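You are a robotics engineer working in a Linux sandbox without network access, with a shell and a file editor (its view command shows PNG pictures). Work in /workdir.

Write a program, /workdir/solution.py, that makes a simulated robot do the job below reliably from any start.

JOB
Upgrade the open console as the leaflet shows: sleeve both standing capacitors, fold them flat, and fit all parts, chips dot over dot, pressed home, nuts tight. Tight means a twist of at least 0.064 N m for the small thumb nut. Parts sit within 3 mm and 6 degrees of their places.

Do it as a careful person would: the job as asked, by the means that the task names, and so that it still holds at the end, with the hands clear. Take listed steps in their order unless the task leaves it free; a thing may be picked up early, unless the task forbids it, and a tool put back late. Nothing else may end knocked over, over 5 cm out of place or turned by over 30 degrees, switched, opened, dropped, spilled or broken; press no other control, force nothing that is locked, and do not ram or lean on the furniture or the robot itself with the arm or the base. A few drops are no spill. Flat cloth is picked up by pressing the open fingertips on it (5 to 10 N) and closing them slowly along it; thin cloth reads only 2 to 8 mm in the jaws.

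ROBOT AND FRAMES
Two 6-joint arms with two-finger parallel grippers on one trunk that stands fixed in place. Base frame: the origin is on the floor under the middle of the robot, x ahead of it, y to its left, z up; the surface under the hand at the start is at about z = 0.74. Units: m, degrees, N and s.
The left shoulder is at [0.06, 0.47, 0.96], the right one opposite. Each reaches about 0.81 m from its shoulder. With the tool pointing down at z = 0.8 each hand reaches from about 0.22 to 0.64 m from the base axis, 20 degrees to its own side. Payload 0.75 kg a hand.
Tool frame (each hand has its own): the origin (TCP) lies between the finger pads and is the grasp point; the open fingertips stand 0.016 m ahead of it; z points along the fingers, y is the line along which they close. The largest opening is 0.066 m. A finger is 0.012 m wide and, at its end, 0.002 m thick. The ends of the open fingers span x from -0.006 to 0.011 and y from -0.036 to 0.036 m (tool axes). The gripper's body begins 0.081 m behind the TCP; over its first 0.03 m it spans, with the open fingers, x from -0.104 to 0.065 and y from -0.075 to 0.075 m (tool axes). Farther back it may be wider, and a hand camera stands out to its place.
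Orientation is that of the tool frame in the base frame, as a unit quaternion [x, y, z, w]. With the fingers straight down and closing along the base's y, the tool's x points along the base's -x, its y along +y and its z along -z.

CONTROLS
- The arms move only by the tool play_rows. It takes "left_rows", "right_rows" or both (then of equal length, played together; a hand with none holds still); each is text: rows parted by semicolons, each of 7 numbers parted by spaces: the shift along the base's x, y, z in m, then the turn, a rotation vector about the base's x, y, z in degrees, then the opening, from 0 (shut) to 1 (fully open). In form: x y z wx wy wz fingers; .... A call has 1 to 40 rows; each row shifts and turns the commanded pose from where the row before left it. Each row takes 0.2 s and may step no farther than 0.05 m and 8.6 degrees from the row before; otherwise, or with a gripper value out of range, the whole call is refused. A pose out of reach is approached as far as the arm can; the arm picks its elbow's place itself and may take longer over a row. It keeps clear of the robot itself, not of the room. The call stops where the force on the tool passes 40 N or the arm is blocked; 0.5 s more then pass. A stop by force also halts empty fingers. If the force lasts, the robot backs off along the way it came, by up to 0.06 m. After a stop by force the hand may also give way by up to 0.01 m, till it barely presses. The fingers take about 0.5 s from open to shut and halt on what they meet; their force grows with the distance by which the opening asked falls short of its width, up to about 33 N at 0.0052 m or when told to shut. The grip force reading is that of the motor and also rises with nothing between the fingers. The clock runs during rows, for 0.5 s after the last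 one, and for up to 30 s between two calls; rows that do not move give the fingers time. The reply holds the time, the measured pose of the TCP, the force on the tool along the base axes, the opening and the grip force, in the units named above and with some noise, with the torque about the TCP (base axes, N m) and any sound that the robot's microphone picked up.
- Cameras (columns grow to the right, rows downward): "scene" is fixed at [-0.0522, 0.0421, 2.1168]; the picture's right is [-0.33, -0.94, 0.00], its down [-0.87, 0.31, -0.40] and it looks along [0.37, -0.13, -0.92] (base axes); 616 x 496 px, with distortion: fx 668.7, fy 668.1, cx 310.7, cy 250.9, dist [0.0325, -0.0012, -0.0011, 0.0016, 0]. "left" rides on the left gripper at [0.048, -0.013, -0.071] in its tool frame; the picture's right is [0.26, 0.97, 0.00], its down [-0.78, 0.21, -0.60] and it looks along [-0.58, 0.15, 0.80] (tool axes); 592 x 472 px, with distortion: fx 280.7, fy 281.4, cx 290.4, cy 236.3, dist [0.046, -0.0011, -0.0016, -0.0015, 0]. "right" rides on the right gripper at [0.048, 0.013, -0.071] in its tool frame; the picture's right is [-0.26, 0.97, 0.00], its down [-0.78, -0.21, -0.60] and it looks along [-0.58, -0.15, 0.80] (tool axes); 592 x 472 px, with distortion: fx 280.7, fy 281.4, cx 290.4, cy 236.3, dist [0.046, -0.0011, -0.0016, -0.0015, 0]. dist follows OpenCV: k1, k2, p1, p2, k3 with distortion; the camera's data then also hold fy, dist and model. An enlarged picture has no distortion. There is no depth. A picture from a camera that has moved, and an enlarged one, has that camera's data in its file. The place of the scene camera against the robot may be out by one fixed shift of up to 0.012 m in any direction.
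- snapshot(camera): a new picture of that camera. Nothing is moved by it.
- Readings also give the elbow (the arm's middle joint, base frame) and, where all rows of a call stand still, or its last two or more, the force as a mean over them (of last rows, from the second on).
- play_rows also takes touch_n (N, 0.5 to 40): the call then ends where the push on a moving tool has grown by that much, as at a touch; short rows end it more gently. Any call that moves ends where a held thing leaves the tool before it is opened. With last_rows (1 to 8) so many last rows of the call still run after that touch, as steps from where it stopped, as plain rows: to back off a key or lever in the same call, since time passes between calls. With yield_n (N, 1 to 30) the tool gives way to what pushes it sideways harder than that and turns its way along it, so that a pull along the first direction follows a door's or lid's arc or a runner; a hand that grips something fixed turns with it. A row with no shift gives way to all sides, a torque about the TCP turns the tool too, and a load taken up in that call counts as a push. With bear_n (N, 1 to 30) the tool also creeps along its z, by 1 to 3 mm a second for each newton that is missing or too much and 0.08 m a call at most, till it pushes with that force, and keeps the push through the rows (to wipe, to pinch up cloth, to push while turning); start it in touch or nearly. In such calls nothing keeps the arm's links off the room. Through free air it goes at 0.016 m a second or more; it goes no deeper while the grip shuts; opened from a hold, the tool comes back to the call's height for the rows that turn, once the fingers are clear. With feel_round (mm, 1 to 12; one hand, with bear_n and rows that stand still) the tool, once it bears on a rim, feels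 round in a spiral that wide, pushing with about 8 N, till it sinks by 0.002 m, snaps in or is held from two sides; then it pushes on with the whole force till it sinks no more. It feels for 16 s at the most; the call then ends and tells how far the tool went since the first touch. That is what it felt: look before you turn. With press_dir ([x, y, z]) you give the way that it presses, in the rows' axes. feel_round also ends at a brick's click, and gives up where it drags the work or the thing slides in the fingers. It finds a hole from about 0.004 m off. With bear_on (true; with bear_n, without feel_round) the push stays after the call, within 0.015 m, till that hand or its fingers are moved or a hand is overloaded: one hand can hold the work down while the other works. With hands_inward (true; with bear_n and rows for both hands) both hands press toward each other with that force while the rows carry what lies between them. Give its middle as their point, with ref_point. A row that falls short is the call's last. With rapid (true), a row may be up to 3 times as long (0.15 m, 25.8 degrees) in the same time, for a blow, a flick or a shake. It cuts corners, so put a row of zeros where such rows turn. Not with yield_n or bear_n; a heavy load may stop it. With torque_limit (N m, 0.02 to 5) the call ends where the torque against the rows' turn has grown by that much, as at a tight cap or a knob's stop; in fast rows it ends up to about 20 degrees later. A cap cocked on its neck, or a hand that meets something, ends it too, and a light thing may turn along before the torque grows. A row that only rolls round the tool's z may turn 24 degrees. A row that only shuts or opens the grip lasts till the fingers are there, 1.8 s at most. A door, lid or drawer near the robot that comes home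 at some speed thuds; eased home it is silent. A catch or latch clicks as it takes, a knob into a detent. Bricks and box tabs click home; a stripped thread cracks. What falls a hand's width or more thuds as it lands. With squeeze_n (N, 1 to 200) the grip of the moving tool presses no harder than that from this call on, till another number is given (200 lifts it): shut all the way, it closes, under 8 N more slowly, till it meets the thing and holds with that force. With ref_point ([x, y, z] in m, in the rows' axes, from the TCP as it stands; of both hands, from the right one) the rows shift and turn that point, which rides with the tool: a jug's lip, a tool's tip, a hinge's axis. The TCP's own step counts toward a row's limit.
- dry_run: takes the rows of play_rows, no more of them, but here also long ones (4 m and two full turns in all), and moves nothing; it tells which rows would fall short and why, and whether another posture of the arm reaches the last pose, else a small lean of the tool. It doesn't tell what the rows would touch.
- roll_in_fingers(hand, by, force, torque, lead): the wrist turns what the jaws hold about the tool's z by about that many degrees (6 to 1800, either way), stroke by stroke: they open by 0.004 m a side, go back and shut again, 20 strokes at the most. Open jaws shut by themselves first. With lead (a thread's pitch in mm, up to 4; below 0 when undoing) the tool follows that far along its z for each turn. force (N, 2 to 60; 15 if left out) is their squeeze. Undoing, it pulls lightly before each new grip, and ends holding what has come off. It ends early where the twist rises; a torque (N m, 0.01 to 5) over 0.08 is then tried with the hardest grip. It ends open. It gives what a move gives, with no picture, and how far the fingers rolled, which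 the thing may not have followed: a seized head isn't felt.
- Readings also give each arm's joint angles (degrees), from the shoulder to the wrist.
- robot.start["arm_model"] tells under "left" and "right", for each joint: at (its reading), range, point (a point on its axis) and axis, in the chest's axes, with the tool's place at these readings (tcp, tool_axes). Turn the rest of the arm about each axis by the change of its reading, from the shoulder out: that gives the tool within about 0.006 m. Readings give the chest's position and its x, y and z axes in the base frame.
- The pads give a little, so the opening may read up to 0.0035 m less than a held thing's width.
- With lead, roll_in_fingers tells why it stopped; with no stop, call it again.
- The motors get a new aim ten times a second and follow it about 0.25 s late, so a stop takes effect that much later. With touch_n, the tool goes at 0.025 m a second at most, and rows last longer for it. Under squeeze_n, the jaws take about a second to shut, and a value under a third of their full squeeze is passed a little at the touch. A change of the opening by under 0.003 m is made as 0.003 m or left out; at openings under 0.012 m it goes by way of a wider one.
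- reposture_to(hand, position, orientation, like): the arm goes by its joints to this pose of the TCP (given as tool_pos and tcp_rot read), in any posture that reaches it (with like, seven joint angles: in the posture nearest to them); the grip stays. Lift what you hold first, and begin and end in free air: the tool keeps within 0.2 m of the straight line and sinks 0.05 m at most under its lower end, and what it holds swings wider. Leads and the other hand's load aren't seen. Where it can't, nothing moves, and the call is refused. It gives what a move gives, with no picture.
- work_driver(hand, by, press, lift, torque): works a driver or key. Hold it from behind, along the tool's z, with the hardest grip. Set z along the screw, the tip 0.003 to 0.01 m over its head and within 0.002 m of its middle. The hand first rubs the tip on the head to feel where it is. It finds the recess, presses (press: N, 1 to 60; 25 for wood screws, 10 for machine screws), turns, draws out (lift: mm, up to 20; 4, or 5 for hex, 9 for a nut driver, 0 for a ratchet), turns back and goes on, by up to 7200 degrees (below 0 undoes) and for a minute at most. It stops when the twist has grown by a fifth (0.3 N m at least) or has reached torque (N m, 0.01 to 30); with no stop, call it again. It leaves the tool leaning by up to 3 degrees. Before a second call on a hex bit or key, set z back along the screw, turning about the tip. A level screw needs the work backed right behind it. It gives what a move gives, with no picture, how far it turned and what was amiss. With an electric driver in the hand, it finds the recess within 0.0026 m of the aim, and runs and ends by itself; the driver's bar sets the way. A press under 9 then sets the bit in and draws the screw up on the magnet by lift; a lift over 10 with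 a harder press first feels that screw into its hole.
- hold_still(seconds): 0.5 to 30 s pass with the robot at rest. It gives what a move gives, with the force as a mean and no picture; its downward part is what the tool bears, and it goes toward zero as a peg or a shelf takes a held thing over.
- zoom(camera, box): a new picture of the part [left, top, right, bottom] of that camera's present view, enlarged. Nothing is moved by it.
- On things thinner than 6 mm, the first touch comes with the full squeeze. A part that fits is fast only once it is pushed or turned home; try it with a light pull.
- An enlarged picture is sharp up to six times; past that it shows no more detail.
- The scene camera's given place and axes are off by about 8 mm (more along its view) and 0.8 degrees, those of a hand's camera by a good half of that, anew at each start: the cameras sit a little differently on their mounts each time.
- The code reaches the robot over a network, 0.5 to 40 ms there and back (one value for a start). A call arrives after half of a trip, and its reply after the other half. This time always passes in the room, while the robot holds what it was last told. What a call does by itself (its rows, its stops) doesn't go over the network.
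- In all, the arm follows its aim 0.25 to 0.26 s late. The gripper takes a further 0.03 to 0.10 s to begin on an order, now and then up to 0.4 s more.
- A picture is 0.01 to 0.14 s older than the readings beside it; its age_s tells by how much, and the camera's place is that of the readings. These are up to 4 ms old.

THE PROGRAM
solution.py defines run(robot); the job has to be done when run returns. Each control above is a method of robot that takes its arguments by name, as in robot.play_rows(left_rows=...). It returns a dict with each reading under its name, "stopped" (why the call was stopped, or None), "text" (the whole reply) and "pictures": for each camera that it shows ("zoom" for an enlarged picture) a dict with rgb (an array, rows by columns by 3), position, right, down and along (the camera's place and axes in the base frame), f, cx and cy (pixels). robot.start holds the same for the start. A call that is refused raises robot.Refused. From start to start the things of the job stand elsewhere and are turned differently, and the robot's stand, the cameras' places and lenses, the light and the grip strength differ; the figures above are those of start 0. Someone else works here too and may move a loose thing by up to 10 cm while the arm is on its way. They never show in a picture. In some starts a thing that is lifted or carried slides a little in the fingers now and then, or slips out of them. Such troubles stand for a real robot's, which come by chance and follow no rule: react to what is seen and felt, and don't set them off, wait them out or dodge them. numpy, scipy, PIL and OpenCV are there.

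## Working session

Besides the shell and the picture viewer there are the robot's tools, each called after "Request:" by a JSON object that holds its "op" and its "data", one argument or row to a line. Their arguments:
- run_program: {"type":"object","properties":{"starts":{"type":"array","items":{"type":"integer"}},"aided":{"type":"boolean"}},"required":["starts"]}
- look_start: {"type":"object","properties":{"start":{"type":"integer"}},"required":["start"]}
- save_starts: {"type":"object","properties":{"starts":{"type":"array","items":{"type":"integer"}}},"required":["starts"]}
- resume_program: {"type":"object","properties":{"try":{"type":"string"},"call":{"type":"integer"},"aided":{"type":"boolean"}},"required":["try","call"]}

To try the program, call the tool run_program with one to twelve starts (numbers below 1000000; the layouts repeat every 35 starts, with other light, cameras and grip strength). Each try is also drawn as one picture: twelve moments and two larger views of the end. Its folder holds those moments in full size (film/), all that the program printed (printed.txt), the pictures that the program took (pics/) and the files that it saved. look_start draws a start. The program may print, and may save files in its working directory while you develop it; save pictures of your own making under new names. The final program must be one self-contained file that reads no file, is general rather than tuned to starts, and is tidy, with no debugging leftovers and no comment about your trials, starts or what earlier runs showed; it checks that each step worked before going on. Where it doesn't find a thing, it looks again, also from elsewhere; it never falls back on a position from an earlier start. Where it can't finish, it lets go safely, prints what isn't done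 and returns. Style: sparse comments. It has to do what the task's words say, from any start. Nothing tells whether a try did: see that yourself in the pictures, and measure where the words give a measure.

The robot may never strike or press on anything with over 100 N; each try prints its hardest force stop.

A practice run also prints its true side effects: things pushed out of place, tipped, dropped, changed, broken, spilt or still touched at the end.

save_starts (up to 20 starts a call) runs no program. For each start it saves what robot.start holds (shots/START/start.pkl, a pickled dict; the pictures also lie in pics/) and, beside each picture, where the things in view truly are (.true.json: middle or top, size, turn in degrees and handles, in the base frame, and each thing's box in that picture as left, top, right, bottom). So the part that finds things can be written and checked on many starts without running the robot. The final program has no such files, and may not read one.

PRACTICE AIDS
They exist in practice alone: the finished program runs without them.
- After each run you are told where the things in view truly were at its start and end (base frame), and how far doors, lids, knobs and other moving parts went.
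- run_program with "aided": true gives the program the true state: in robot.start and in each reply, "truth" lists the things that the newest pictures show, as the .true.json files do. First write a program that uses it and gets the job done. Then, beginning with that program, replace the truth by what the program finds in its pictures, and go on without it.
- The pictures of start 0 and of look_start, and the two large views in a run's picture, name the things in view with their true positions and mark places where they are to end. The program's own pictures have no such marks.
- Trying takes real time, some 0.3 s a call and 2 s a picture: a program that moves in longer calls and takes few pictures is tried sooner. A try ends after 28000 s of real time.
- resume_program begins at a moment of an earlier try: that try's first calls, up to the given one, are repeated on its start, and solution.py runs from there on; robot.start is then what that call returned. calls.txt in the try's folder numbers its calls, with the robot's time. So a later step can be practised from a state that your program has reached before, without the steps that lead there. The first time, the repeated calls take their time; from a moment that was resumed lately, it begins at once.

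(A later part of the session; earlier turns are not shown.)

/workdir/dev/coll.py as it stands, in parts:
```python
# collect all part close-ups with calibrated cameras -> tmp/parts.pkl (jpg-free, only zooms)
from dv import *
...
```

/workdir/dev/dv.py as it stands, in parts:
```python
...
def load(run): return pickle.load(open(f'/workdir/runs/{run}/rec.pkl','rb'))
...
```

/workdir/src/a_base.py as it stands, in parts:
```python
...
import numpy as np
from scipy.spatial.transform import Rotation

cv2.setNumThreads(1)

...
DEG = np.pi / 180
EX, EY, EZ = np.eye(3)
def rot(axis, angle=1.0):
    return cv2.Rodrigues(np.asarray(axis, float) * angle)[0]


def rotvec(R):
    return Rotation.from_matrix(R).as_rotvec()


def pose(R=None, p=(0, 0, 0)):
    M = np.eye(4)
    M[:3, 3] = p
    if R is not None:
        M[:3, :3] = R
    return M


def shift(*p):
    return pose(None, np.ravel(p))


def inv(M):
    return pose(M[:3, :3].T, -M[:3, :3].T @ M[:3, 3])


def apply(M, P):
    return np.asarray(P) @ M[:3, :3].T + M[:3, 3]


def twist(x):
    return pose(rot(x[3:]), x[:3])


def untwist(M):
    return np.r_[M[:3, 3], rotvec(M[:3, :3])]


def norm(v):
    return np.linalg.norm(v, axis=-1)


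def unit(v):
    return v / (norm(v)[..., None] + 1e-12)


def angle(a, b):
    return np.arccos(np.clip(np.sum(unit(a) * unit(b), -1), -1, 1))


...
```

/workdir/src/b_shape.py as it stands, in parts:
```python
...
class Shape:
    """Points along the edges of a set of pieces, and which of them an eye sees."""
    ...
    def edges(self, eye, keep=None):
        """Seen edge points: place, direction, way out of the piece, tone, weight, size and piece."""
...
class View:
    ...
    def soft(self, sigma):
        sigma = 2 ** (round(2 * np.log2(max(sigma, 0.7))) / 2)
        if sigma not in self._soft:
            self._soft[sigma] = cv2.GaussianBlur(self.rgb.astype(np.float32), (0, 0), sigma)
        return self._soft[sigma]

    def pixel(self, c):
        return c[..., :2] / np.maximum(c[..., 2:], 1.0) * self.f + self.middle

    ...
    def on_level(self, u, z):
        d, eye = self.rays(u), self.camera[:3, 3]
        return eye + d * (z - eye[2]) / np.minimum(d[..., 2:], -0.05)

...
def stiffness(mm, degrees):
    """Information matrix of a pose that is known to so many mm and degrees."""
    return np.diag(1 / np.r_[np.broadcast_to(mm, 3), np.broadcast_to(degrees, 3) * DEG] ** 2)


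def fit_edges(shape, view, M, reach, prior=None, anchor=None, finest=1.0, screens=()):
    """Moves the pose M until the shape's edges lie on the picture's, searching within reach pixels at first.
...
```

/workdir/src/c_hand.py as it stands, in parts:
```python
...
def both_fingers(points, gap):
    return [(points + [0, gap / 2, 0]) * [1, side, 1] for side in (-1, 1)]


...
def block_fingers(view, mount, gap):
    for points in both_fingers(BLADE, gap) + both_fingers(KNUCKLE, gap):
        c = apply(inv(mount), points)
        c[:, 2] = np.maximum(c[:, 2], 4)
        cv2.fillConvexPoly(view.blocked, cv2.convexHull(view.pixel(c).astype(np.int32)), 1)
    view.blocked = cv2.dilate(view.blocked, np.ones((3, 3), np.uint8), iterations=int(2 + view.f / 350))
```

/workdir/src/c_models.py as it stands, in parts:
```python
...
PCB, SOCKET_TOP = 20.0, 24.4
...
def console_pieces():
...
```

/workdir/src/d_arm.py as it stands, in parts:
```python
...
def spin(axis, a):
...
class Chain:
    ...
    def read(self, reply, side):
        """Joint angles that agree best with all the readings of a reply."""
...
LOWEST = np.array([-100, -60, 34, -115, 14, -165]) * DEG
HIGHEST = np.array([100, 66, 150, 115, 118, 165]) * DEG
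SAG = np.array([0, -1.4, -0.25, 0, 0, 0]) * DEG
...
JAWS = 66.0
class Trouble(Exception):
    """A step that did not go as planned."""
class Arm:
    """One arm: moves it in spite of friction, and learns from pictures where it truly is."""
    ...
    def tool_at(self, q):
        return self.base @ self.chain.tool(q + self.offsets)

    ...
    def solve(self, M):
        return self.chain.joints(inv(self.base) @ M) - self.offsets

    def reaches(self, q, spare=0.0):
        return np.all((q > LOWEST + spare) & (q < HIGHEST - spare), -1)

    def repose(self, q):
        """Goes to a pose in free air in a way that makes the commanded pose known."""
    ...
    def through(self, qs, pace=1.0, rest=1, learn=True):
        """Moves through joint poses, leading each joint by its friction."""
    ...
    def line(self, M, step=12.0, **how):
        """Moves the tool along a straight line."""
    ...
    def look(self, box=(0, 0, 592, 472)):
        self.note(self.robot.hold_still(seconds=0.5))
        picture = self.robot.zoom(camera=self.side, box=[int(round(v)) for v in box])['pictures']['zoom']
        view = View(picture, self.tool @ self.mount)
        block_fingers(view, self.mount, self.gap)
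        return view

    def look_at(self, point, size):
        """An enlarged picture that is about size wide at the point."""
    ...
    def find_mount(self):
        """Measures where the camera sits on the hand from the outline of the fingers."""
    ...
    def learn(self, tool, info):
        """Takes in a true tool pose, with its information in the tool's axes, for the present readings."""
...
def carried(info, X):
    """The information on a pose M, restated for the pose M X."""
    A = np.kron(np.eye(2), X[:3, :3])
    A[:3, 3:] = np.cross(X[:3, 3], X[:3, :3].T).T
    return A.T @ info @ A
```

View /workdir/tmp/a.png

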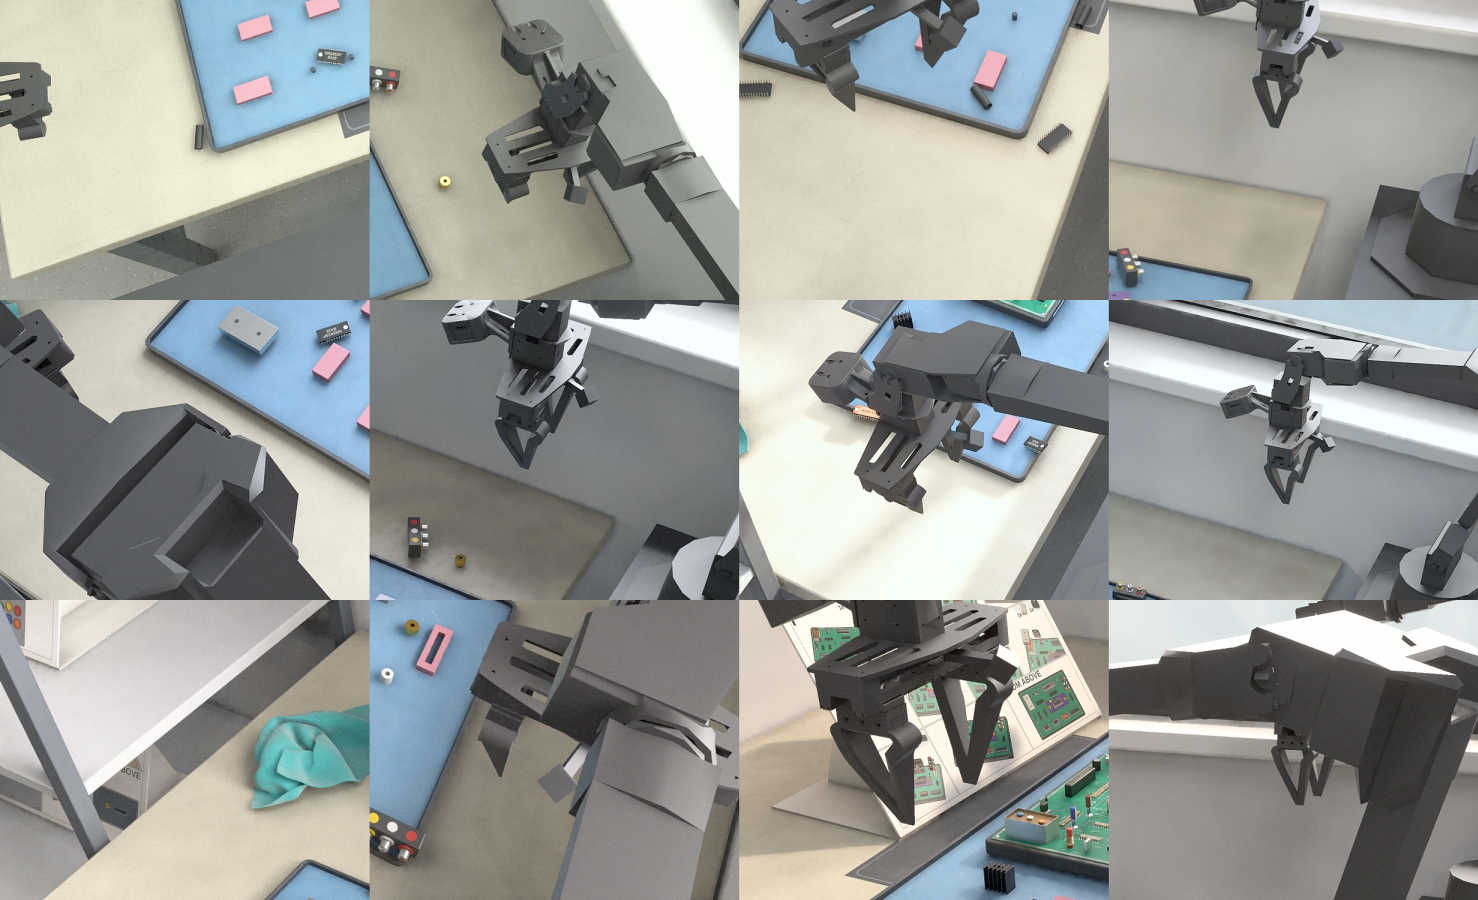

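```bash
cd /workdir && cat > src/e_room.py <<'E'
from d_arm import *


# ---------------------------------------------------------------- room for the hand

def lattice(lo, hi, step):
    """Points on the faces of a box."""
    axes = [np.linspace(a, b, int(np.ceil((b - a) / step)) + 1) for a, b in zip(lo, hi)]
    P = np.stack(np.meshgrid(*axes), -1).reshape(-1, 3)
    return P[np.any((P <= np.array(lo) + 1e-6) | (P >= np.array(hi) - 1e-6), 1)]


def finger_points(levels, step):
    rings = []
    for z in levels:
        d = TIP - z
        lo, hi = (-2 - 0.364 * d, 0.09 * d, z), (8.8 + 0.2 * d + 0.5 * max(d - 50, 0), min(2 + 0.44 * d, 32), z)
        P = lattice(lo, hi, step)
        rings.append(P[np.any((P <= lo)[:, :2] | (P >= hi)[:, :2], 1)])
    return np.concatenate(rings)


FINGER_END = finger_points((16, 13, 9, 5, 0, -5, -10, -16), 3.2)
FINGER_ROOT = finger_points((-24, -34, -44, -56, -70), 11)
HAND_BODY = np.concatenate([lattice((-38, -75, -111), (38, 75, -79), 16), lattice((-106, -24, -140), (-45, 24, -93), 16),
                            lattice((38, -28, -95), (62, 28, -66), 16), lattice((-42, -42, -240), (42, 42, -130), 45)])


def corners(lo, hi):
    return np.array([[x, y, z] for x in (lo[0], hi[0]) for y in (lo[1], hi[1]) for z in (lo[2], hi[2])])


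class Terrain:
    """Heights over the table, on a grid of one millimetre."""

    ORIGIN, SIZE = np.array([100, -760]), (850, 1460)

    def __init__(self, level):
        self.fine = np.full(self.SIZE, level, np.float32) if np.isscalar(level) else level.copy()
        self._wide = None

    def raise_to(self, points, height):
        hull = cv2.convexHull(np.round((points[:, :2] - self.ORIGIN)[:, ::-1]).astype(np.int32))
        (x0, y0), (x1, y1) = np.maximum(hull.min((0, 1)), 0), np.maximum(hull.max((0, 1)) + 1, 0)
        patch = self.fine[y0:y1, x0:x1]
        if patch.size:
            np.maximum(patch, cv2.fillConvexPoly(np.zeros_like(patch), hull - [x0, y0], float(height)), out=patch)
        self._wide = None

    def add(self, pieces, M):
        for p in pieces:
            if p.flat:
                continue
            P = corners(p.lo, p.hi)
            if p.round:
                middle, across = (p.lo + p.hi) / 2, np.arange(3) != p.axis
                turns = [rot(np.eye(3)[p.axis], a) for a in np.arange(3) * 30 * DEG]
                P = np.concatenate([(P - middle) * np.where(across, 0.72, 1) @ R + middle for R in turns])
            P = apply(M, P)
            self.raise_to(P, P[:, 2].max())

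    def height(self, P, wide=False):
        if wide and self._wide is None:
            self._wide = cv2.dilate(self.fine, np.ones((17, 17), np.uint8))
        i = np.clip((P[..., 0] - self.ORIGIN[0] + 0.5).astype(int), 0, self.SIZE[0] - 1)
        j = np.clip((P[..., 1] - self.ORIGIN[1] + 0.5).astype(int), 0, self.SIZE[1] - 1)
        return (self._wide if wide else self.fine)[i, j]

    def over(self, tools, points, wide):
        """How high above the terrain the lowest of the points stands, for each tool pose."""
        P = np.einsum('nij,pj->npi', tools[:, :3, :3], points) + tools[:, None, :3, 3]
        return np.min(P[..., 2] - self.height(P, wide), 1)

    def body_room(self, tools, gap):
        return self.over(tools, np.concatenate([HAND_BODY] + both_fingers(FINGER_ROOT, gap)), True)

    def tip_room(self, tools, gap, wide=False):
        return self.over(tools, np.concatenate(both_fingers(FINGER_END[::3 if wide else 1], gap)), wide)

    def room(self, tools, gap, load=None):
        room = np.minimum(self.body_room(tools, gap), self.tip_room(tools, gap, True))
        return room if load is None else np.minimum(room, self.over(tools, load, True))


def poses(R, p):
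    M = np.zeros((len(R), 4, 4))
    M[:, :3, :3], M[:, :3, 3], M[:, 3, 3] = R, p, 1
    return M


def hand_turns(leans, headings=12, rolls=18):
    """Orientations of a hand that points down, or leans by one of the given angles."""
    out = [rot([np.cos(a), np.sin(a), 0], lean * DEG) @ spin(2, np.arange(rolls) * 2 * np.pi / rolls) @ rot(EY, np.pi)
           for lean in leans for a in np.arange(headings if lean else 1) * 2 * np.pi / headings]
    return np.concatenate(out)


def effort(q, since):
    return np.max(np.abs(q - since) * [1.5, 1.5, 1, 1, 1, 1], -1)


def travel(arm, q, terrain, load=None):
    """Moves by the joints to q, over everything in between."""
    up, home = np.array([0, -1, 0, 0, 1, 0]), np.array([0, -8, 100, 0, 85, 0]) * DEG

    def leg(a, b):
        return np.linspace(a, b, int(np.max(np.abs(b - a)) / (3 * DEG)) + 2)[1:]

    def room(qs):
        return terrain.room(np.array([arm.tool_at(x) for x in qs]), max(arm.gap, arm.opening), load)

    ends = room([arm.goal, q])
    short = effort(q, arm.goal) < 12 * DEG
    for draw_in in (0, 0.3, 0.7):
        for lift in np.array([0, 2.5, 5, 8, 12, 17, 24]) * DEG:
            a, b = (np.clip(x + lift * up, np.minimum(LOWEST, x), np.maximum(HIGHEST, x)) for x in (arm.goal, q))
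            c, d = (x + draw_in * (home - x) * [0, 1, 1, 0, 1, 0] for x in (a, b))
            legs = leg(arm.goal, a), np.r_[leg(a, c), leg(c, d), leg(d, b)], leg(b, q)
            needs = min(ends[0] - 2, 10), min(ends.min() - 2, 12) if short else 24, min(ends[1] - 2, 10)
            if all(room(part).min() >= need for part, need in zip(legs, needs)):
                ways = [part for part, length in zip(legs, (lift, 1, lift)) if length]
                arm.through(np.concatenate([np.r_[part, part[-1:]] for part in ways]), 0.9)
                return
    raise Trouble('no free way for the arm')


def viewpoints(arm, point, distance, terrain, load=None, pixel=(0.0, -0.42)):
    """Joint poses that show the point clear of the fingers, and how far from straight down each looks."""
    R = hand_turns((0, 10, 20, 30, 42))
    ray = arm.mount[:3, :3] @ unit(np.r_[pixel, 1])
    tools = poses(R, point - R @ (arm.mount[:3, 3] + distance * ray))
    q = arm.solve(tools)
    good = np.flatnonzero(arm.reaches(q, 2 * DEG) & (np.abs(q[:, 3]) < 70 * DEG))
    good = good[terrain.room(tools[good], JAWS, load) > 14] if len(good) else good
    return q[good], R[good] @ ray
E
cat > dev/spy.py <<'E'
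import pickle,time,os,numpy as np,cv2
class Spy:
    """counts calls, gathers truth, logs replies"""
    def __init__(s,robot):
        s._r=robot;s.start=robot.start;s.Refused=robot.Refused;s.n=0;s.truth=[];s.t=0
        s.f=open('replies.pkl','wb');s._keep('start',{},robot.start)
    def _keep(s,name,kw,r):
        for t in r.get('truth') or []:
            s.truth=[o for o in s.truth if o['name']!=t['name'] or (np.linalg.norm(np.subtract(o['centre'],t['centre']))>0.008 and any(k in t['name'] for k in('sleeve','spacer','nut','static','capac')))]+[t]
        s.t=r.get('t',s.t)
        d={k:v for k,v in r.items() if k!='pictures'};d['pictures']={c:{k:v for k,v in p.items() if k!='rgb'} for c,p in (r.get('pictures') or {}).items()}
        pickle.dump((s.n,name,kw,d),s.f);s.f.flush()
    def __getattr__(s,name):
        def call(**kw):
            s.n+=1
            r=getattr(s._r,name)(**kw);s._keep(name,kw,r);return r
        return call
S=None
def start(robot):
    global S,F,V
    S=Spy(robot);F=open('log.txt','w');V=open('views.pkl','wb');np.set_printoptions(precision=2,suppress=True,linewidth=200);return S
def log(*a):
    if S is None: print(*a);return
    print(f'[{S.n} {S.t:.0f}s]',*[round(float(x),2) if isinstance(x,(float,np.floating)) else x for x in a],file=F,flush=True)
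def keep(view,arm,**kw):
    if S is None: return
    view.n=S.n
    pickle.dump(dict(n=S.n,side=arm.side,cam=view.camera,mount=arm.mount,gap=arm.gap,f=view.f,cx=view.middle[0],cy=view.middle[1],**kw),V);V.flush()
def state(tag,**kw):
    if S is not None: pickle.dump(dict(n=S.n,tag=tag,**kw),V);V.flush()
def show(view,tag,*items):
    if S is None: return
    from a_base import inv,apply
    im=np.ascontiguousarray((255*(view.rgb[...,::-1]/255.)**.75).astype(np.uint8))
    for (shape,M),col in zip(items,[(0,255,255),(255,0,255),(0,0,255)]+[(255,255,0)]*50):
        L=inv(view.camera)@M
        for u in view.pixel(apply(L,shape.edges(inv(L)[:3,3])[0])):
            if np.abs(u).max()<3000: cv2.circle(im,tuple((u*16).astype(int)),14,col,-1,cv2.LINE_AA,4)
    cv2.putText(im,f'{getattr(view,"n",S.n)} {tag}',(4,16),0,0.55,(0,255,255),2)
    os.makedirs('dbg',exist_ok=True);cv2.imwrite(f'dbg/{getattr(view,"n",S.n):04d}_{tag.split()[0]}.jpg',im,[1,85])
E
python3 - <<'E'
p='/workdir/src/a_base.py';s=open(p).read()
s=s.replace("import Rotation\n","import Rotation\nimport spy  #dev\n");open(p,'w').write(s)
p='/workdir/src/d_arm.py';s=open(p).read()
s=s.replace("        block_fingers(view, self.mount, self.gap)\n","        block_fingers(view, self.mount, self.gap)\n        spy.keep(view, self)  #dev\n");open(p,'w').write(s)
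E
cat > src/f_bench.py <<'E'
from e_room import *


# ---------------------------------------------------------------- the bench

TABLE, FLOOR = 740.0, 745.0
CONSOLE = Shape(console_pieces(), 2.0)
PARKED = {'left': (290, 410, 1010), 'right': (290, -470, 1010)}


def level(M, z):
    """The same place and heading, level and at the given height."""
    return pose(rot(EZ, np.arctan2(M[1, 0], M[0, 0])), (M[0, 3], M[1, 3], z))


def green_outline(view):
    """The middle and heading of the largest green patch, and whether it has the board's size."""
    rgb = view.soft(1.5)
    green = (rgb[..., 1] > 1.12 * rgb[..., 0] + 6) & (rgb[..., 1] > 1.08 * rgb[..., 2] + 3) & (view.blocked == 0)
    green = cv2.morphologyEx(green.astype(np.uint8), cv2.MORPH_CLOSE, np.ones((7, 7), np.uint8))
    patches = cv2.findContours(cv2.morphologyEx(green, cv2.MORPH_OPEN, np.ones((5, 5), np.uint8)),
                               cv2.RETR_EXTERNAL, cv2.CHAIN_APPROX_NONE)[0]
    grounds = [view.on_level(c[:, 0], FLOOR + PCB)[:, :2].astype(np.float32) for c in patches]
    grounds = [g for g in grounds if norm(g.mean(0) - [470, -50]) < 300]
    if not grounds:
        return None
    middle, size, heading = cv2.minAreaRect(max(grounds, key=cv2.contourArea))
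    return pose(rot(EZ, (heading + 90 * (size[0] < size[1])) * DEG), (*middle, FLOOR))


class Bench:
    def __init__(self, robot):
        self.robot = robot
        self.arms = [Arm(robot, side) for side in ('right', 'left')]
        self.console = None
        self.random = np.random.default_rng(0)

    def terrain(self):
        land = Terrain(TABLE + 15)
        land.raise_to(corners((300, -260, 0), (640, 140, 0)), FLOOR + 62)
        land.raise_to(corners((380, 505, 0), (950, 700, 0)), 2000)
        for rise in range(0, 320, 10):
            land.raise_to(corners((620 + rise * 0.3, -430, 0), (950, 220, 0)), TABLE + rise + 10)
        return land

    def parking(self, arm):
        return arm.solve(pose(rot(EY, np.pi), PARKED[arm.side]))

    def park(self, arm):
        travel(arm, self.parking(arm), self.terrain())

    def find_console(self, arm):
        """Finds the console with no knowledge of where it stands."""
        aim = np.array([470, -50, FLOOR + PCB])
        for attempt in range(6):
            q, rays = viewpoints(arm, aim, 380, self.terrain())
            cost = angle(rays, -EZ) + 0.3 * np.abs(q[:, 5] - q[:, 0]) + self.random.uniform(0, 0.2 * attempt, len(q))
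            travel(arm, q[np.argmin(cost)], self.terrain())
            view = arm.look()
            M = green_outline(view)
            if M is not None:
                fits = [fit_edges(CONSOLE, view, M @ pose(rot(EZ, turn)), reach, stiffness(30, 8))
                        for turn in (0, np.pi) for reach in (12, 24)]
                fit = max(fits, key=lambda f: f.score)
                spy.log('find', [f.score for f in fits], fit.seen); spy.show(view, 'find', (CONSOLE, fit.pose))  #dev
                if fit.score > 0.55:
                    return view, fit
                aim = apply(M, [0, 0, PCB])
        raise Trouble('the console was not found')

    def take_sighting(self, arm, view, fit):
        tool = inv(fit.pose) @ view.camera @ inv(arm.mount)
        doubt = 0.3 * np.linalg.inv(carried(fit.info, tool)) + np.linalg.inv(stiffness(0.35, 0.12))
        arm.learn(self.console @ tool, np.linalg.inv(doubt))

    def calibrate(self, arm):
        """Learns the arm's errors from pictures of the console, taken in unlike postures."""
        view, fit = self.find_console(arm)
        first = self.console is None
        if first:
            self.console = level(fit.pose, FLOOR)
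        self.take_sighting(arm, view, fit)
        for attempt in range(14):
            point = self.console[:3, 3] + [-20, 50 if arm.side == 'left' else -50, PCB]
            q, rays = viewpoints(arm, point, (230, 190, 160)[min(attempt, 2)], self.terrain())
            seen = np.array([s[0] for s in arm.sightings])
            novelty = np.min(norm((q[:, None] - seen) * [3, 1.5, 1, 1, 2, 0.5]), 1)
            cost = 0.25 * effort(q, arm.goal) - novelty + 3 * np.maximum(angle(rays, -EZ) - 40 * DEG, 0)
            travel(arm, q[np.argmin(cost + self.random.uniform(0, 0.2, len(q)))], self.terrain())
            view = arm.look((60, 0, 532, 376))
            fit = fit_edges(CONSOLE, view, self.console, 40 if attempt < 3 else 16, stiffness(20, 6))
            fit = fit_edges(CONSOLE, view, fit.pose, 8, stiffness(20, 6))
            spy.log('cal', fit.score, fit.seen, untwist(inv(self.console) @ fit.pose) / [1, 1, 1, DEG, DEG, DEG])  #dev
            if fit.score > 0.6 and fit.seen > 300:
                self.take_sighting(arm, view, fit)
            if len(arm.sightings) >= 7:
                break
        if len(arm.sightings) < 4:
            raise Trouble('the console could not be measured')
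        if first:
            back = inv(level(arm.base, 0))
            self.console, arm.base = back @ self.console, back @ arm.base
            arm.sightings = [(q, back @ tool, info) for q, tool, info in arm.sightings]
        spy.log('calibrated', arm.side, arm.offsets / DEG, untwist(arm.base), untwist(self.console))  #dev

    def prepare(self):
        for arm in self.arms:
            arm.repose(self.parking(arm))
        for arm in self.arms:
            ok = arm.find_mount()
            spy.log('mount', ok, arm.mount[:3, 3])  #dev
E
cat > solution.py <<'E'
import sys; sys.path[:0]=['/workdir/dev','/workdir/src']
from f_bench import *
def run(robot):
    robot=spy.start(robot);b=Bench(robot);b.prepare();rng=np.random.default_rng(0)
    for arm in b.arms:
        b.calibrate(arm)
        L=arm.side=='left';land=b.terrain()
        def go(X,d,cost,**kw):
            q,rays=viewpoints(arm,np.array(X,float),d,land,**kw)
            if not len(q): return False
            travel(arm,q[np.argmin(cost(q,rays))],land);return True
        for y in ((60,300) if L else (-180,-420)):
            for x in (340,480,620):
                if go([x,y,745],330,lambda q,r:angle(r,-EZ)+.5*np.abs(q[:,5]-q[:,0])):
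                    arm.look((148,0,444,236));spy.state('survey',console=b.console)
        if go([660,-50,800],400,lambda q,r:angle(r,np.array([1,0,-1.2]))+.3*np.abs(q[:,5]-q[:,0])): arm.look();spy.state('leaflet')
        land=Terrain(land.fine);land.fine[land.fine==FLOOR+62]=TABLE+15;land.add(CONSOLE.pieces,b.console);land.raise_to(apply(b.console,corners((-90,-5,0),(-45,8,0))),805)
        things=[t for t in robot.truth if 'yaw' in t and 'console' not in t['name'] and (t['centre'][1]>-0.05)==L]
        for t in things:
            X=np.array(t['centre'])*1000;land.raise_to(corners(X-max(t['size'])*500,X+max(t['size'])*500),t['foot_top_z'][1]*1000)
        for t in sorted(things,key=lambda t:t['centre'][1]):
            X=np.array(t['centre'])*1000;seen=[]
            for k in range(3):
                def cost(q,r):
                    c=.12*effort(q,arm.goal)+(angle(r,-EZ) if not seen else -np.min([angle(r,s) for s in seen],0))
                    seen.append(r[np.argmin(c)]);return c
                if go(X,150,cost,pixel=(0,-.36)): arm.look_at(X,max(t['size'])*1250+12);spy.state('thing',thing=t)
        # descents
        for k in range(4):
            X=apply(b.console,[0,0,75])+[-40+rng.uniform(-20,20),(1 if L else -1)*rng.uniform(60,120),0]
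            M=pose(rot(EZ,rng.uniform(-1.5,1.5))@rot(EY,np.pi),X)
            if not arm.reaches(arm.solve(M)): continue
            travel(arm,arm.solve(shift(0,0,40)@M),land)
            for h in (22,20,12,7,4,2,1,0,0,0):
                T=shift(0,0,h)@M;arm.line(T);e=arm.tool
                spy.log('desc',h,e[:3,3]-T[:3,3],rotvec(e[:3,:3]@T[:3,:3].T)/DEG,(arm.bias-SAG)/DEG)
        b.park(arm)
E
cd /workdir && python3 -c "
import sys; sys.path[:0]=['/workdir/dev','/workdir/src']
from f_bench import *
import pickle
class R: start=pickle.load(open('shots/0/start.pkl','rb'))
b=Bench(R);a=b.arms[0];import time;t=time.time();L=b.terrain();print(time.time()-t)
q,r=viewpoints(a,np.array([470,-50,765]),380,L);print(len(q),time.time()-t,len(FINGER_END),len(HAND_BODY),len(FINGER_ROOT))
a.through=lambda qs,p:print(len(qs));travel(a,q[0],L);print(time.time()-t)
X=twist(np.array([10,20,30,.3,.2,.1]));d=np.array([.01,.02,-.01,1e-4,2e-4,-1e-4]);I=np.diag([1,2,3,4e3,5e3,6e3]);e=untwist(inv(X)@twist(d)@X);print(d@I@d,e@carried(I,X)@e)
print(b.parking(a)/DEG,b.parking(b.arms[1])/DEG)
"
```

```text
0.027330398559570312
240 0.14933085441589355 146 306 80
26
0.1651136875152588
0.0015000000000000002 0.0015000240049601065
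[  0.         -23.70199426 123.08857098   0.          80.61342328
   0.        ] [-1.46269610e+01 -2.21784910e+01  1.21879454e+02  1.79759685e-15
  8.02990369e+01 -1.46269610e+01]
```

```bash
cd /workdir && python3 - <<'E'
import json,glob
for s in range(20):
    seen={}
    for f in glob.glob(f'shots/{s}/pics/*.true.json'):
        t=json.load(open(f));t=t if isinstance(t,list) else t['things']
        for x in t:
            if x.get('tilt',0)>5 and 'sleeve' not in x['name']: seen[x['name'].split()[-1 if 'small' in x['name'] or 'nylon' in x['name'] else 0]+str(x['centre'][0])]=x['tilt']
    print(s,' '.join(f"{k.split('0.')[0]}:{v}" for k,v in seen.items()))
E
```

```text
0 boot:14
1 static:90 boot:180 upgrade:12
2 
3 static:180
4 static:180 boot:180 graphics:16
5 static:180 boot:90 jack:39
6 graphics:180
7 static:180 boot:90 jack:90
8 jack:39
9 static:22 jack:90
10 graphics:18
11 static:17 boot:180 jack:10
12 static:23 boot:180 graphics:28
13 
14 
15 static:23 static:180 boot:180 jack:90
16 static:24 boot:11 upgrade:9
17 static:23 jack:39
18 static:23 boot:8 upgrade:10
19 static:17 static:20 boot:17 upgrade:12
```

Request:
{"op": "run_program", "data": {
  "starts": [1,5,7,6,9],
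  "aided": true
}}

```text
start 1: the program crashed; ended at 135 s after 63 calls; force stops 0; side effects: none; picture: runs/007_start1/film.png
truly, at the start (base frame, m): open console middle [0.475, -0.05, 0.766], turned -90.0 degrees; shrink sleeve middle [0.583, 0.131, 0.749], turned 0.0 degrees; shrink sleeve middle [0.326, 0.247, 0.749], turned -9.0 degrees; nylon spacer middle [0.368, -0.084, 0.751], turned 176.0 degrees; nylon spacer middle [0.342, -0.296, 0.751], turned -4.0 degrees; heat sink middle [0.583, 0.162, 0.757], turned -30.0 degrees; cartridge guide middle [0.555, -0.26, 0.758], turned -90.0 degrees; static memory chip middle [0.269, 0.07, 0.744], turned 153.0 degrees; static memory chip middle [0.295, 0.297, 0.748], turned 99.0 degrees; boot chip middle [0.367, 0.338, 0.744], turned 30.0 degrees; upgrade card middle [0.415, -0.329, 0.758], turned 74.0 degrees; small thumb nut middle [0.328, -0.26, 0.751], turned -107.0 degrees; small thumb nut middle [0.453, -0.479, 0.747], turned -61.0 degrees; graphics chip middle [0.49, -0.255, 0.757], turned -90.0 degrees; modulator lid middle [0.52, 0.245, 0.757], turned -90.0 degrees; jack block middle [0.572, -0.375, 0.758], turned -49.0 degrees
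truly, at the end (base frame, m): open console middle [0.475, -0.05, 0.766], turned -90.0 degrees; shrink sleeve middle [0.583, 0.131, 0.749], turned 0.0 degrees; shrink sleeve middle [0.326, 0.247, 0.749], turned -9.0 degrees; nylon spacer middle [0.368, -0.084, 0.751], turned 176.0 degrees; nylon spacer middle [0.342, -0.296, 0.751], turned -4.0 degrees; heat sink middle [0.583, 0.162, 0.757], turned -30.0 degrees; cartridge guide middle [0.555, -0.26, 0.758], turned -90.0 degrees; static memory chip middle [0.269, 0.07, 0.744], turned 153.0 degrees; static memory chip middle [0.295, 0.297, 0.748], turned 99.0 degrees; boot chip middle [0.367, 0.338, 0.744], turned 30.0 degrees; upgrade card middle [0.415, -0.329, 0.758], turned 74.0 degrees; small thumb nut middle [0.328, -0.26, 0.751], turned -107.0 degrees; small thumb nut middle [0.453, -0.479, 0.747], turned -61.0 degrees; graphics chip middle [0.49, -0.255, 0.757], turned -90.0 degrees; modulator lid middle [0.52, 0.245, 0.757], turned -90.0 degrees; jack block middle [0.572, -0.375, 0.758], turned -49.0 degrees
Traceback (most recent call last):
  File "solution.py", line 27, in run
    if go(X,150,cost,pixel=(0,-.36)): arm.look_at(X,max(t['size'])*1250+12);spy.state('thing',thing=t)
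       ~~^^^^^^^^^^^^^^^^^^^^^^^^^^^
  File "solution.py", line 11, in go
    travel(arm,q[np.argmin(cost(q,rays))],land);return True
    ~~~~~~^^^^^^^^^^^^^^^^^^^^^^^^^^^^^^^^^^^^^
  File "/workdir/src/e_room.py", line 122, in travel
    arm.through(np.concatenate([np.r_[part, part[-1:]] for part in ways]), 0.9)
    ~~~~~~~~~~~^^^^^^^^^^^^^^^^^^^^^^^^^^^^^^^^^^^^^^^^^^^^^^^^^^^^^^^^^^^^^^^^
  File "/workdir/src/d_arm.py", line 154, in through
    self.send(aims, pace, rest)
    ~~~~~~~~~^^^^^^^^^^^^^^^^^^
  File "/workdir/src/d_arm.py", line 144, in send
    raise Trouble(self.reply['stopped'])
d_arm.Trouble: stopped in row 25 (right hand): the arm was blocked (forearm on something outside); the commanded pose is now the measured one

start 5: the program ran to its end; ended at 740 s after 324 calls; force stops 0; side effects: none; picture: runs/007_start5/film.png
truly, at the start (base frame, m): open console middle [0.475, -0.05, 0.766], turned -90.0 degrees; shrink sleeve middle [0.269, 0.058, 0.744], turned -140.0 degrees; shrink sleeve middle [0.307, 0.375, 0.744], turned -85.0 degrees; nylon spacer middle [0.331, -0.118, 0.751], turned 137.0 degrees; nylon spacer middle [0.519, -0.321, 0.751], turned 14.0 degrees; heat sink middle [0.52, 0.155, 0.757], turned -90.0 degrees; cartridge guide middle [0.555, -0.26, 0.758], turned -90.0 degrees; static memory chip middle [0.399, 0.151, 0.749], turned 139.0 degrees; static memory chip middle [0.387, 0.332, 0.744], turned 14.0 degrees; boot chip middle [0.288, 0.254, 0.748], turned 109.0 degrees; upgrade card middle [0.385, -0.321, 0.753], turned -68.0 degrees; small thumb nut middle [0.323, -0.302, 0.751], turned -30.0 degrees; small thumb nut middle [0.498, -0.42, 0.747], turned 14.0 degrees; graphics chip middle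 [0.278, -0.173, 0.744], turned 94.0 degrees; modulator lid middle [0.52, 0.245, 0.757], turned -90.0 degrees; jack block middle [0.574, -0.437, 0.749], turned -62.0 degrees
truly, at the end (base frame, m): open console middle [0.475, -0.05, 0.766], turned -90.0 degrees; shrink sleeve middle [0.269, 0.058, 0.744], turned -140.0 degrees; shrink sleeve middle [0.307, 0.375, 0.744], turned -85.0 degrees; nylon spacer middle [0.331, -0.118, 0.751], turned 137.0 degrees; nylon spacer middle [0.519, -0.321, 0.751], turned 14.0 degrees; heat sink middle [0.52, 0.155, 0.757], turned -90.0 degrees; cartridge guide middle [0.555, -0.26, 0.758], turned -90.0 degrees; static memory chip middle [0.399, 0.151, 0.749], turned 139.0 degrees; static memory chip middle [0.387, 0.332, 0.744], turned 14.0 degrees; boot chip middle [0.288, 0.254, 0.748], turned 109.0 degrees; upgrade card middle [0.385, -0.321, 0.753], turned -68.0 degrees; small thumb nut middle [0.323, -0.302, 0.751], turned -30.0 degrees; small thumb nut middle [0.422, -0.47, 0.747], turned 6.0 degrees; graphics chip middle [0.278, -0.173, 0.744], turned 94.0 degrees; modulator lid middle [0.52, 0.245, 0.757], turned -90.0 degrees; jack block middle [0.574, -0.437, 0.749], turned -62.0 degrees

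start 7: the program crashed; ended at 463 s after 224 calls; force stops 0; side effects: none; picture: runs/007_start7/film.png
truly, at the start (base frame, m): open console middle [0.475, -0.05, 0.766], turned -90.0 degrees; shrink sleeve middle [0.268, -0.06, 0.744], turned 108.0 degrees; shrink sleeve middle [0.548, 0.176, 0.749], turned -10.0 degrees; nylon spacer middle [0.331, 0.033, 0.751], turned 100.0 degrees; nylon spacer middle [0.595, -0.28, 0.751], turned -52.0 degrees; heat sink middle [0.492, 0.133, 0.757], turned -127.0 degrees; cartridge guide middle [0.555, -0.26, 0.758], turned -90.0 degrees; static memory chip middle [0.403, 0.146, 0.749], turned 72.0 degrees; static memory chip middle [0.345, 0.209, 0.749], turned -25.0 degrees; boot chip middle [0.614, 0.216, 0.748], turned 76.0 degrees; upgrade card middle [0.444, -0.274, 0.753], turned -90.0 degrees; small thumb nut middle [0.36, -0.271, 0.751], turned 71.0 degrees; small thumb nut middle [0.469, -0.468, 0.747], turned -162.0 degrees; graphics chip middle [0.49, -0.255, 0.757], turned -90.0 degrees; modulator lid middle [0.52, 0.245, 0.757], turned -90.0 degrees; jack block middle [0.41, -0.373, 0.758], turned 48.0 degrees
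truly, at the end (base frame, m): open console middle [0.475, -0.05, 0.766], turned -90.0 degrees; shrink sleeve middle [0.268, -0.06, 0.744], turned 108.0 degrees; shrink sleeve middle [0.548, 0.176, 0.749], turned -10.0 degrees; nylon spacer middle [0.331, 0.033, 0.751], turned 100.0 degrees; nylon spacer middle [0.595, -0.28, 0.751], turned -52.0 degrees; heat sink middle [0.492, 0.133, 0.757], turned -127.0 degrees; cartridge guide middle [0.555, -0.26, 0.758], turned -90.0 degrees; static memory chip middle [0.403, 0.146, 0.749], turned 72.0 degrees; static memory chip middle [0.345, 0.209, 0.749], turned -25.0 degrees; boot chip middle [0.614, 0.216, 0.748], turned 76.0 degrees; upgrade card middle [0.444, -0.274, 0.753], turned -90.0 degrees; small thumb nut middle [0.36, -0.271, 0.751], turned 71.0 degrees; small thumb nut middle [0.469, -0.468, 0.747], turned -162.0 degrees; graphics chip middle [0.49, -0.255, 0.757], turned -90.0 degrees; modulator lid middle [0.52, 0.245, 0.757], turned -90.0 degrees; jack block middle [0.41, -0.373, 0.758], turned 48.0 degrees
Traceback (most recent call last):
  File "solution.py", line 6, in run
    b.calibrate(arm)
    ~~~~~~~~~~~^^^^^
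  File "/workdir/src/f_bench.py", line 99, in calibrate
    raise Trouble('the console could not be measured')
d_arm.Trouble: the console could not be measured

start 6: the program crashed; ended at 137 s after 61 calls; force stops 0; side effects: none; picture: runs/007_start6/film.png
truly, at the start (base frame, m): open console middle [0.475, -0.1, 0.766], turned -90.0 degrees; shrink sleeve middle [0.299, 0.106, 0.744], turned -75.0 degrees; shrink sleeve middle [0.54, 0.138, 0.749], turned 5.0 degrees; nylon spacer middle [0.418, -0.256, 0.751], turned 176.0 degrees; nylon spacer middle [0.525, -0.364, 0.751], turned -162.0 degrees; heat sink middle [0.576, 0.092, 0.757], turned 158.0 degrees; cartridge guide middle [0.555, -0.31, 0.758], turned -90.0 degrees; static memory chip middle [0.463, 0.095, 0.749], turned -26.0 degrees; static memory chip middle [0.448, 0.152, 0.749], turned 52.0 degrees; boot chip middle [0.328, 0.186, 0.75], turned -163.0 degrees; upgrade card middle [0.42, -0.335, 0.761], turned -90.0 degrees; small thumb nut middle [0.47, -0.368, 0.751], turned -155.0 degrees; small thumb nut middle [0.389, -0.509, 0.747], turned 31.0 degrees; graphics chip middle [0.277, -0.32, 0.744], turned -85.0 degrees; modulator lid middle [0.52, 0.195, 0.757], turned -90.0 degrees; jack block middle [0.453, -0.512, 0.753], turned -150.0 degrees
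truly, at the end (base frame, m): open console middle [0.475, -0.1, 0.766], turned -90.0 degrees; shrink sleeve middle [0.299, 0.106, 0.744], turned -75.0 degrees; shrink sleeve middle [0.54, 0.138, 0.749], turned 5.0 degrees; nylon spacer middle [0.418, -0.256, 0.751], turned 176.0 degrees; nylon spacer middle [0.525, -0.364, 0.751], turned -162.0 degrees; heat sink middle [0.576, 0.092, 0.757], turned 158.0 degrees; cartridge guide middle [0.555, -0.31, 0.758], turned -90.0 degrees; static memory chip middle [0.463, 0.095, 0.749], turned -26.0 degrees; static memory chip middle [0.448, 0.152, 0.749], turned 52.0 degrees; boot chip middle [0.328, 0.186, 0.75], turned -163.0 degrees; upgrade card middle [0.42, -0.335, 0.761], turned -90.0 degrees; small thumb nut middle [0.47, -0.368, 0.751], turned -155.0 degrees; small thumb nut middle [0.389, -0.509, 0.747], turned 31.0 degrees; graphics chip middle [0.277, -0.32, 0.744], turned -85.0 degrees; modulator lid middle [0.52, 0.195, 0.757], turned -90.0 degrees; jack block middle [0.453, -0.512, 0.753], turned -150.0 degrees
Traceback (most recent call last):
  File "solution.py", line 27, in run
    if go(X,150,cost,pixel=(0,-.36)): arm.look_at(X,max(t['size'])*1250+12);spy.state('thing',thing=t)
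       ~~^^^^^^^^^^^^^^^^^^^^^^^^^^^
  File "solution.py", line 11, in go
    travel(arm,q[np.argmin(cost(q,rays))],land);return True
    ~~~~~~^^^^^^^^^^^^^^^^^^^^^^^^^^^^^^^^^^^^^
  File "/workdir/src/e_room.py", line 122, in travel
    arm.through(np.concatenate([np.r_[part, part[-1:]] for part in ways]), 0.9)
    ~~~~~~~~~~~^^^^^^^^^^^^^^^^^^^^^^^^^^^^^^^^^^^^^^^^^^^^^^^^^^^^^^^^^^^^^^^^
  File "/workdir/src/d_arm.py", line 154, in through
    self.send(aims, pace, rest)
    ~~~~~~~~~^^^^^^^^^^^^^^^^^^
  File "/workdir/src/d_arm.py", line 144, in send
    raise Trouble(self.reply['stopped'])
d_arm.Trouble: stopped in row 32 (right hand): the arm was blocked (forearm on something outside); the commanded pose is now the measured one

start 9: the program crashed; ended at 136 s after 62 calls; force stops 0; side effects: none; picture: runs/007_start9/film.png
truly, at the start (base frame, m): open console middle [0.475, -0.05, 0.766], turned -90.0 degrees; shrink sleeve middle [0.278, -0.164, 0.744], turned -67.0 degrees; shrink sleeve middle [0.493, 0.286, 0.749], turned -9.0 degrees; nylon spacer middle [0.286, 0.099, 0.746], turned 127.0 degrees; nylon spacer middle [0.315, -0.302, 0.751], turned -78.0 degrees; heat sink middle [0.573, 0.162, 0.757], turned 45.0 degrees; cartridge guide middle [0.555, -0.26, 0.758], turned -90.0 degrees; static memory chip middle [0.269, 0.173, 0.744], turned 178.0 degrees; static memory chip middle [0.311, 0.257, 0.754], turned -12.0 degrees; boot chip middle [0.535, 0.308, 0.751], turned -169.0 degrees; upgrade card middle [0.42, -0.285, 0.761], turned -90.0 degrees; small thumb nut middle [0.354, -0.285, 0.751], turned 124.0 degrees; small thumb nut middle [0.344, -0.46, 0.747], turned -119.0 degrees; graphics chip middle [0.49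, -0.255, 0.757], turned -90.0 degrees; modulator lid middle [0.52, 0.245, 0.757], turned -90.0 degrees; jack block middle [0.54, -0.387, 0.758], turned 85.0 degrees
truly, at the end (base frame, m): open console middle [0.475, -0.05, 0.766], turned -90.0 degrees; shrink sleeve middle [0.278, -0.164, 0.744], turned -67.0 degrees; shrink sleeve middle [0.493, 0.286, 0.749], turned -9.0 degrees; nylon spacer middle [0.286, 0.099, 0.746], turned 127.0 degrees; nylon spacer middle [0.315, -0.302, 0.751], turned -78.0 degrees; heat sink middle [0.573, 0.162, 0.757], turned 45.0 degrees; cartridge guide middle [0.555, -0.26, 0.758], turned -90.0 degrees; static memory chip middle [0.269, 0.173, 0.744], turned 178.0 degrees; static memory chip middle [0.311, 0.257, 0.754], turned -12.0 degrees; boot chip middle [0.535, 0.308, 0.751], turned -169.0 degrees; upgrade card middle [0.42, -0.285, 0.761], turned -90.0 degrees; small thumb nut middle [0.354, -0.285, 0.751], turned 124.0 degrees; small thumb nut middle [0.344, -0.46, 0.747], turned -119.0 degrees; graphics chip middle [0.49, -0.255, 0.757], turned -90.0 degrees; modulator lid middle [0.52, 0.245, 0.757], turned -90.0 degrees; jack block middle [0.54, -0.387, 0.758], turned 85.0 degrees
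Traceback (most recent call last):
  File "solution.py", line 27, in run
    if go(X,150,cost,pixel=(0,-.36)): arm.look_at(X,max(t['size'])*1250+12);spy.state('thing',thing=t)
       ~~^^^^^^^^^^^^^^^^^^^^^^^^^^^
  File "solution.py", line 11, in go
    travel(arm,q[np.argmin(cost(q,rays))],land);return True
    ~~~~~~^^^^^^^^^^^^^^^^^^^^^^^^^^^^^^^^^^^^^
  File "/workdir/src/e_room.py", line 122, in travel
    arm.through(np.concatenate([np.r_[part, part[-1:]] for part in ways]), 0.9)
    ~~~~~~~~~~~^^^^^^^^^^^^^^^^^^^^^^^^^^^^^^^^^^^^^^^^^^^^^^^^^^^^^^^^^^^^^^^^
  File "/workdir/src/d_arm.py", line 154, in through
    self.send(aims, pace, rest)
    ~~~~~~~~~^^^^^^^^^^^^^^^^^^
  File "/workdir/src/d_arm.py", line 144, in send
    raise Trouble(self.reply['stopped'])
d_arm.Trouble: stopped in row 34 (right hand): the arm was blocked (forearm on something outside); the commanded pose is now the measured one
```

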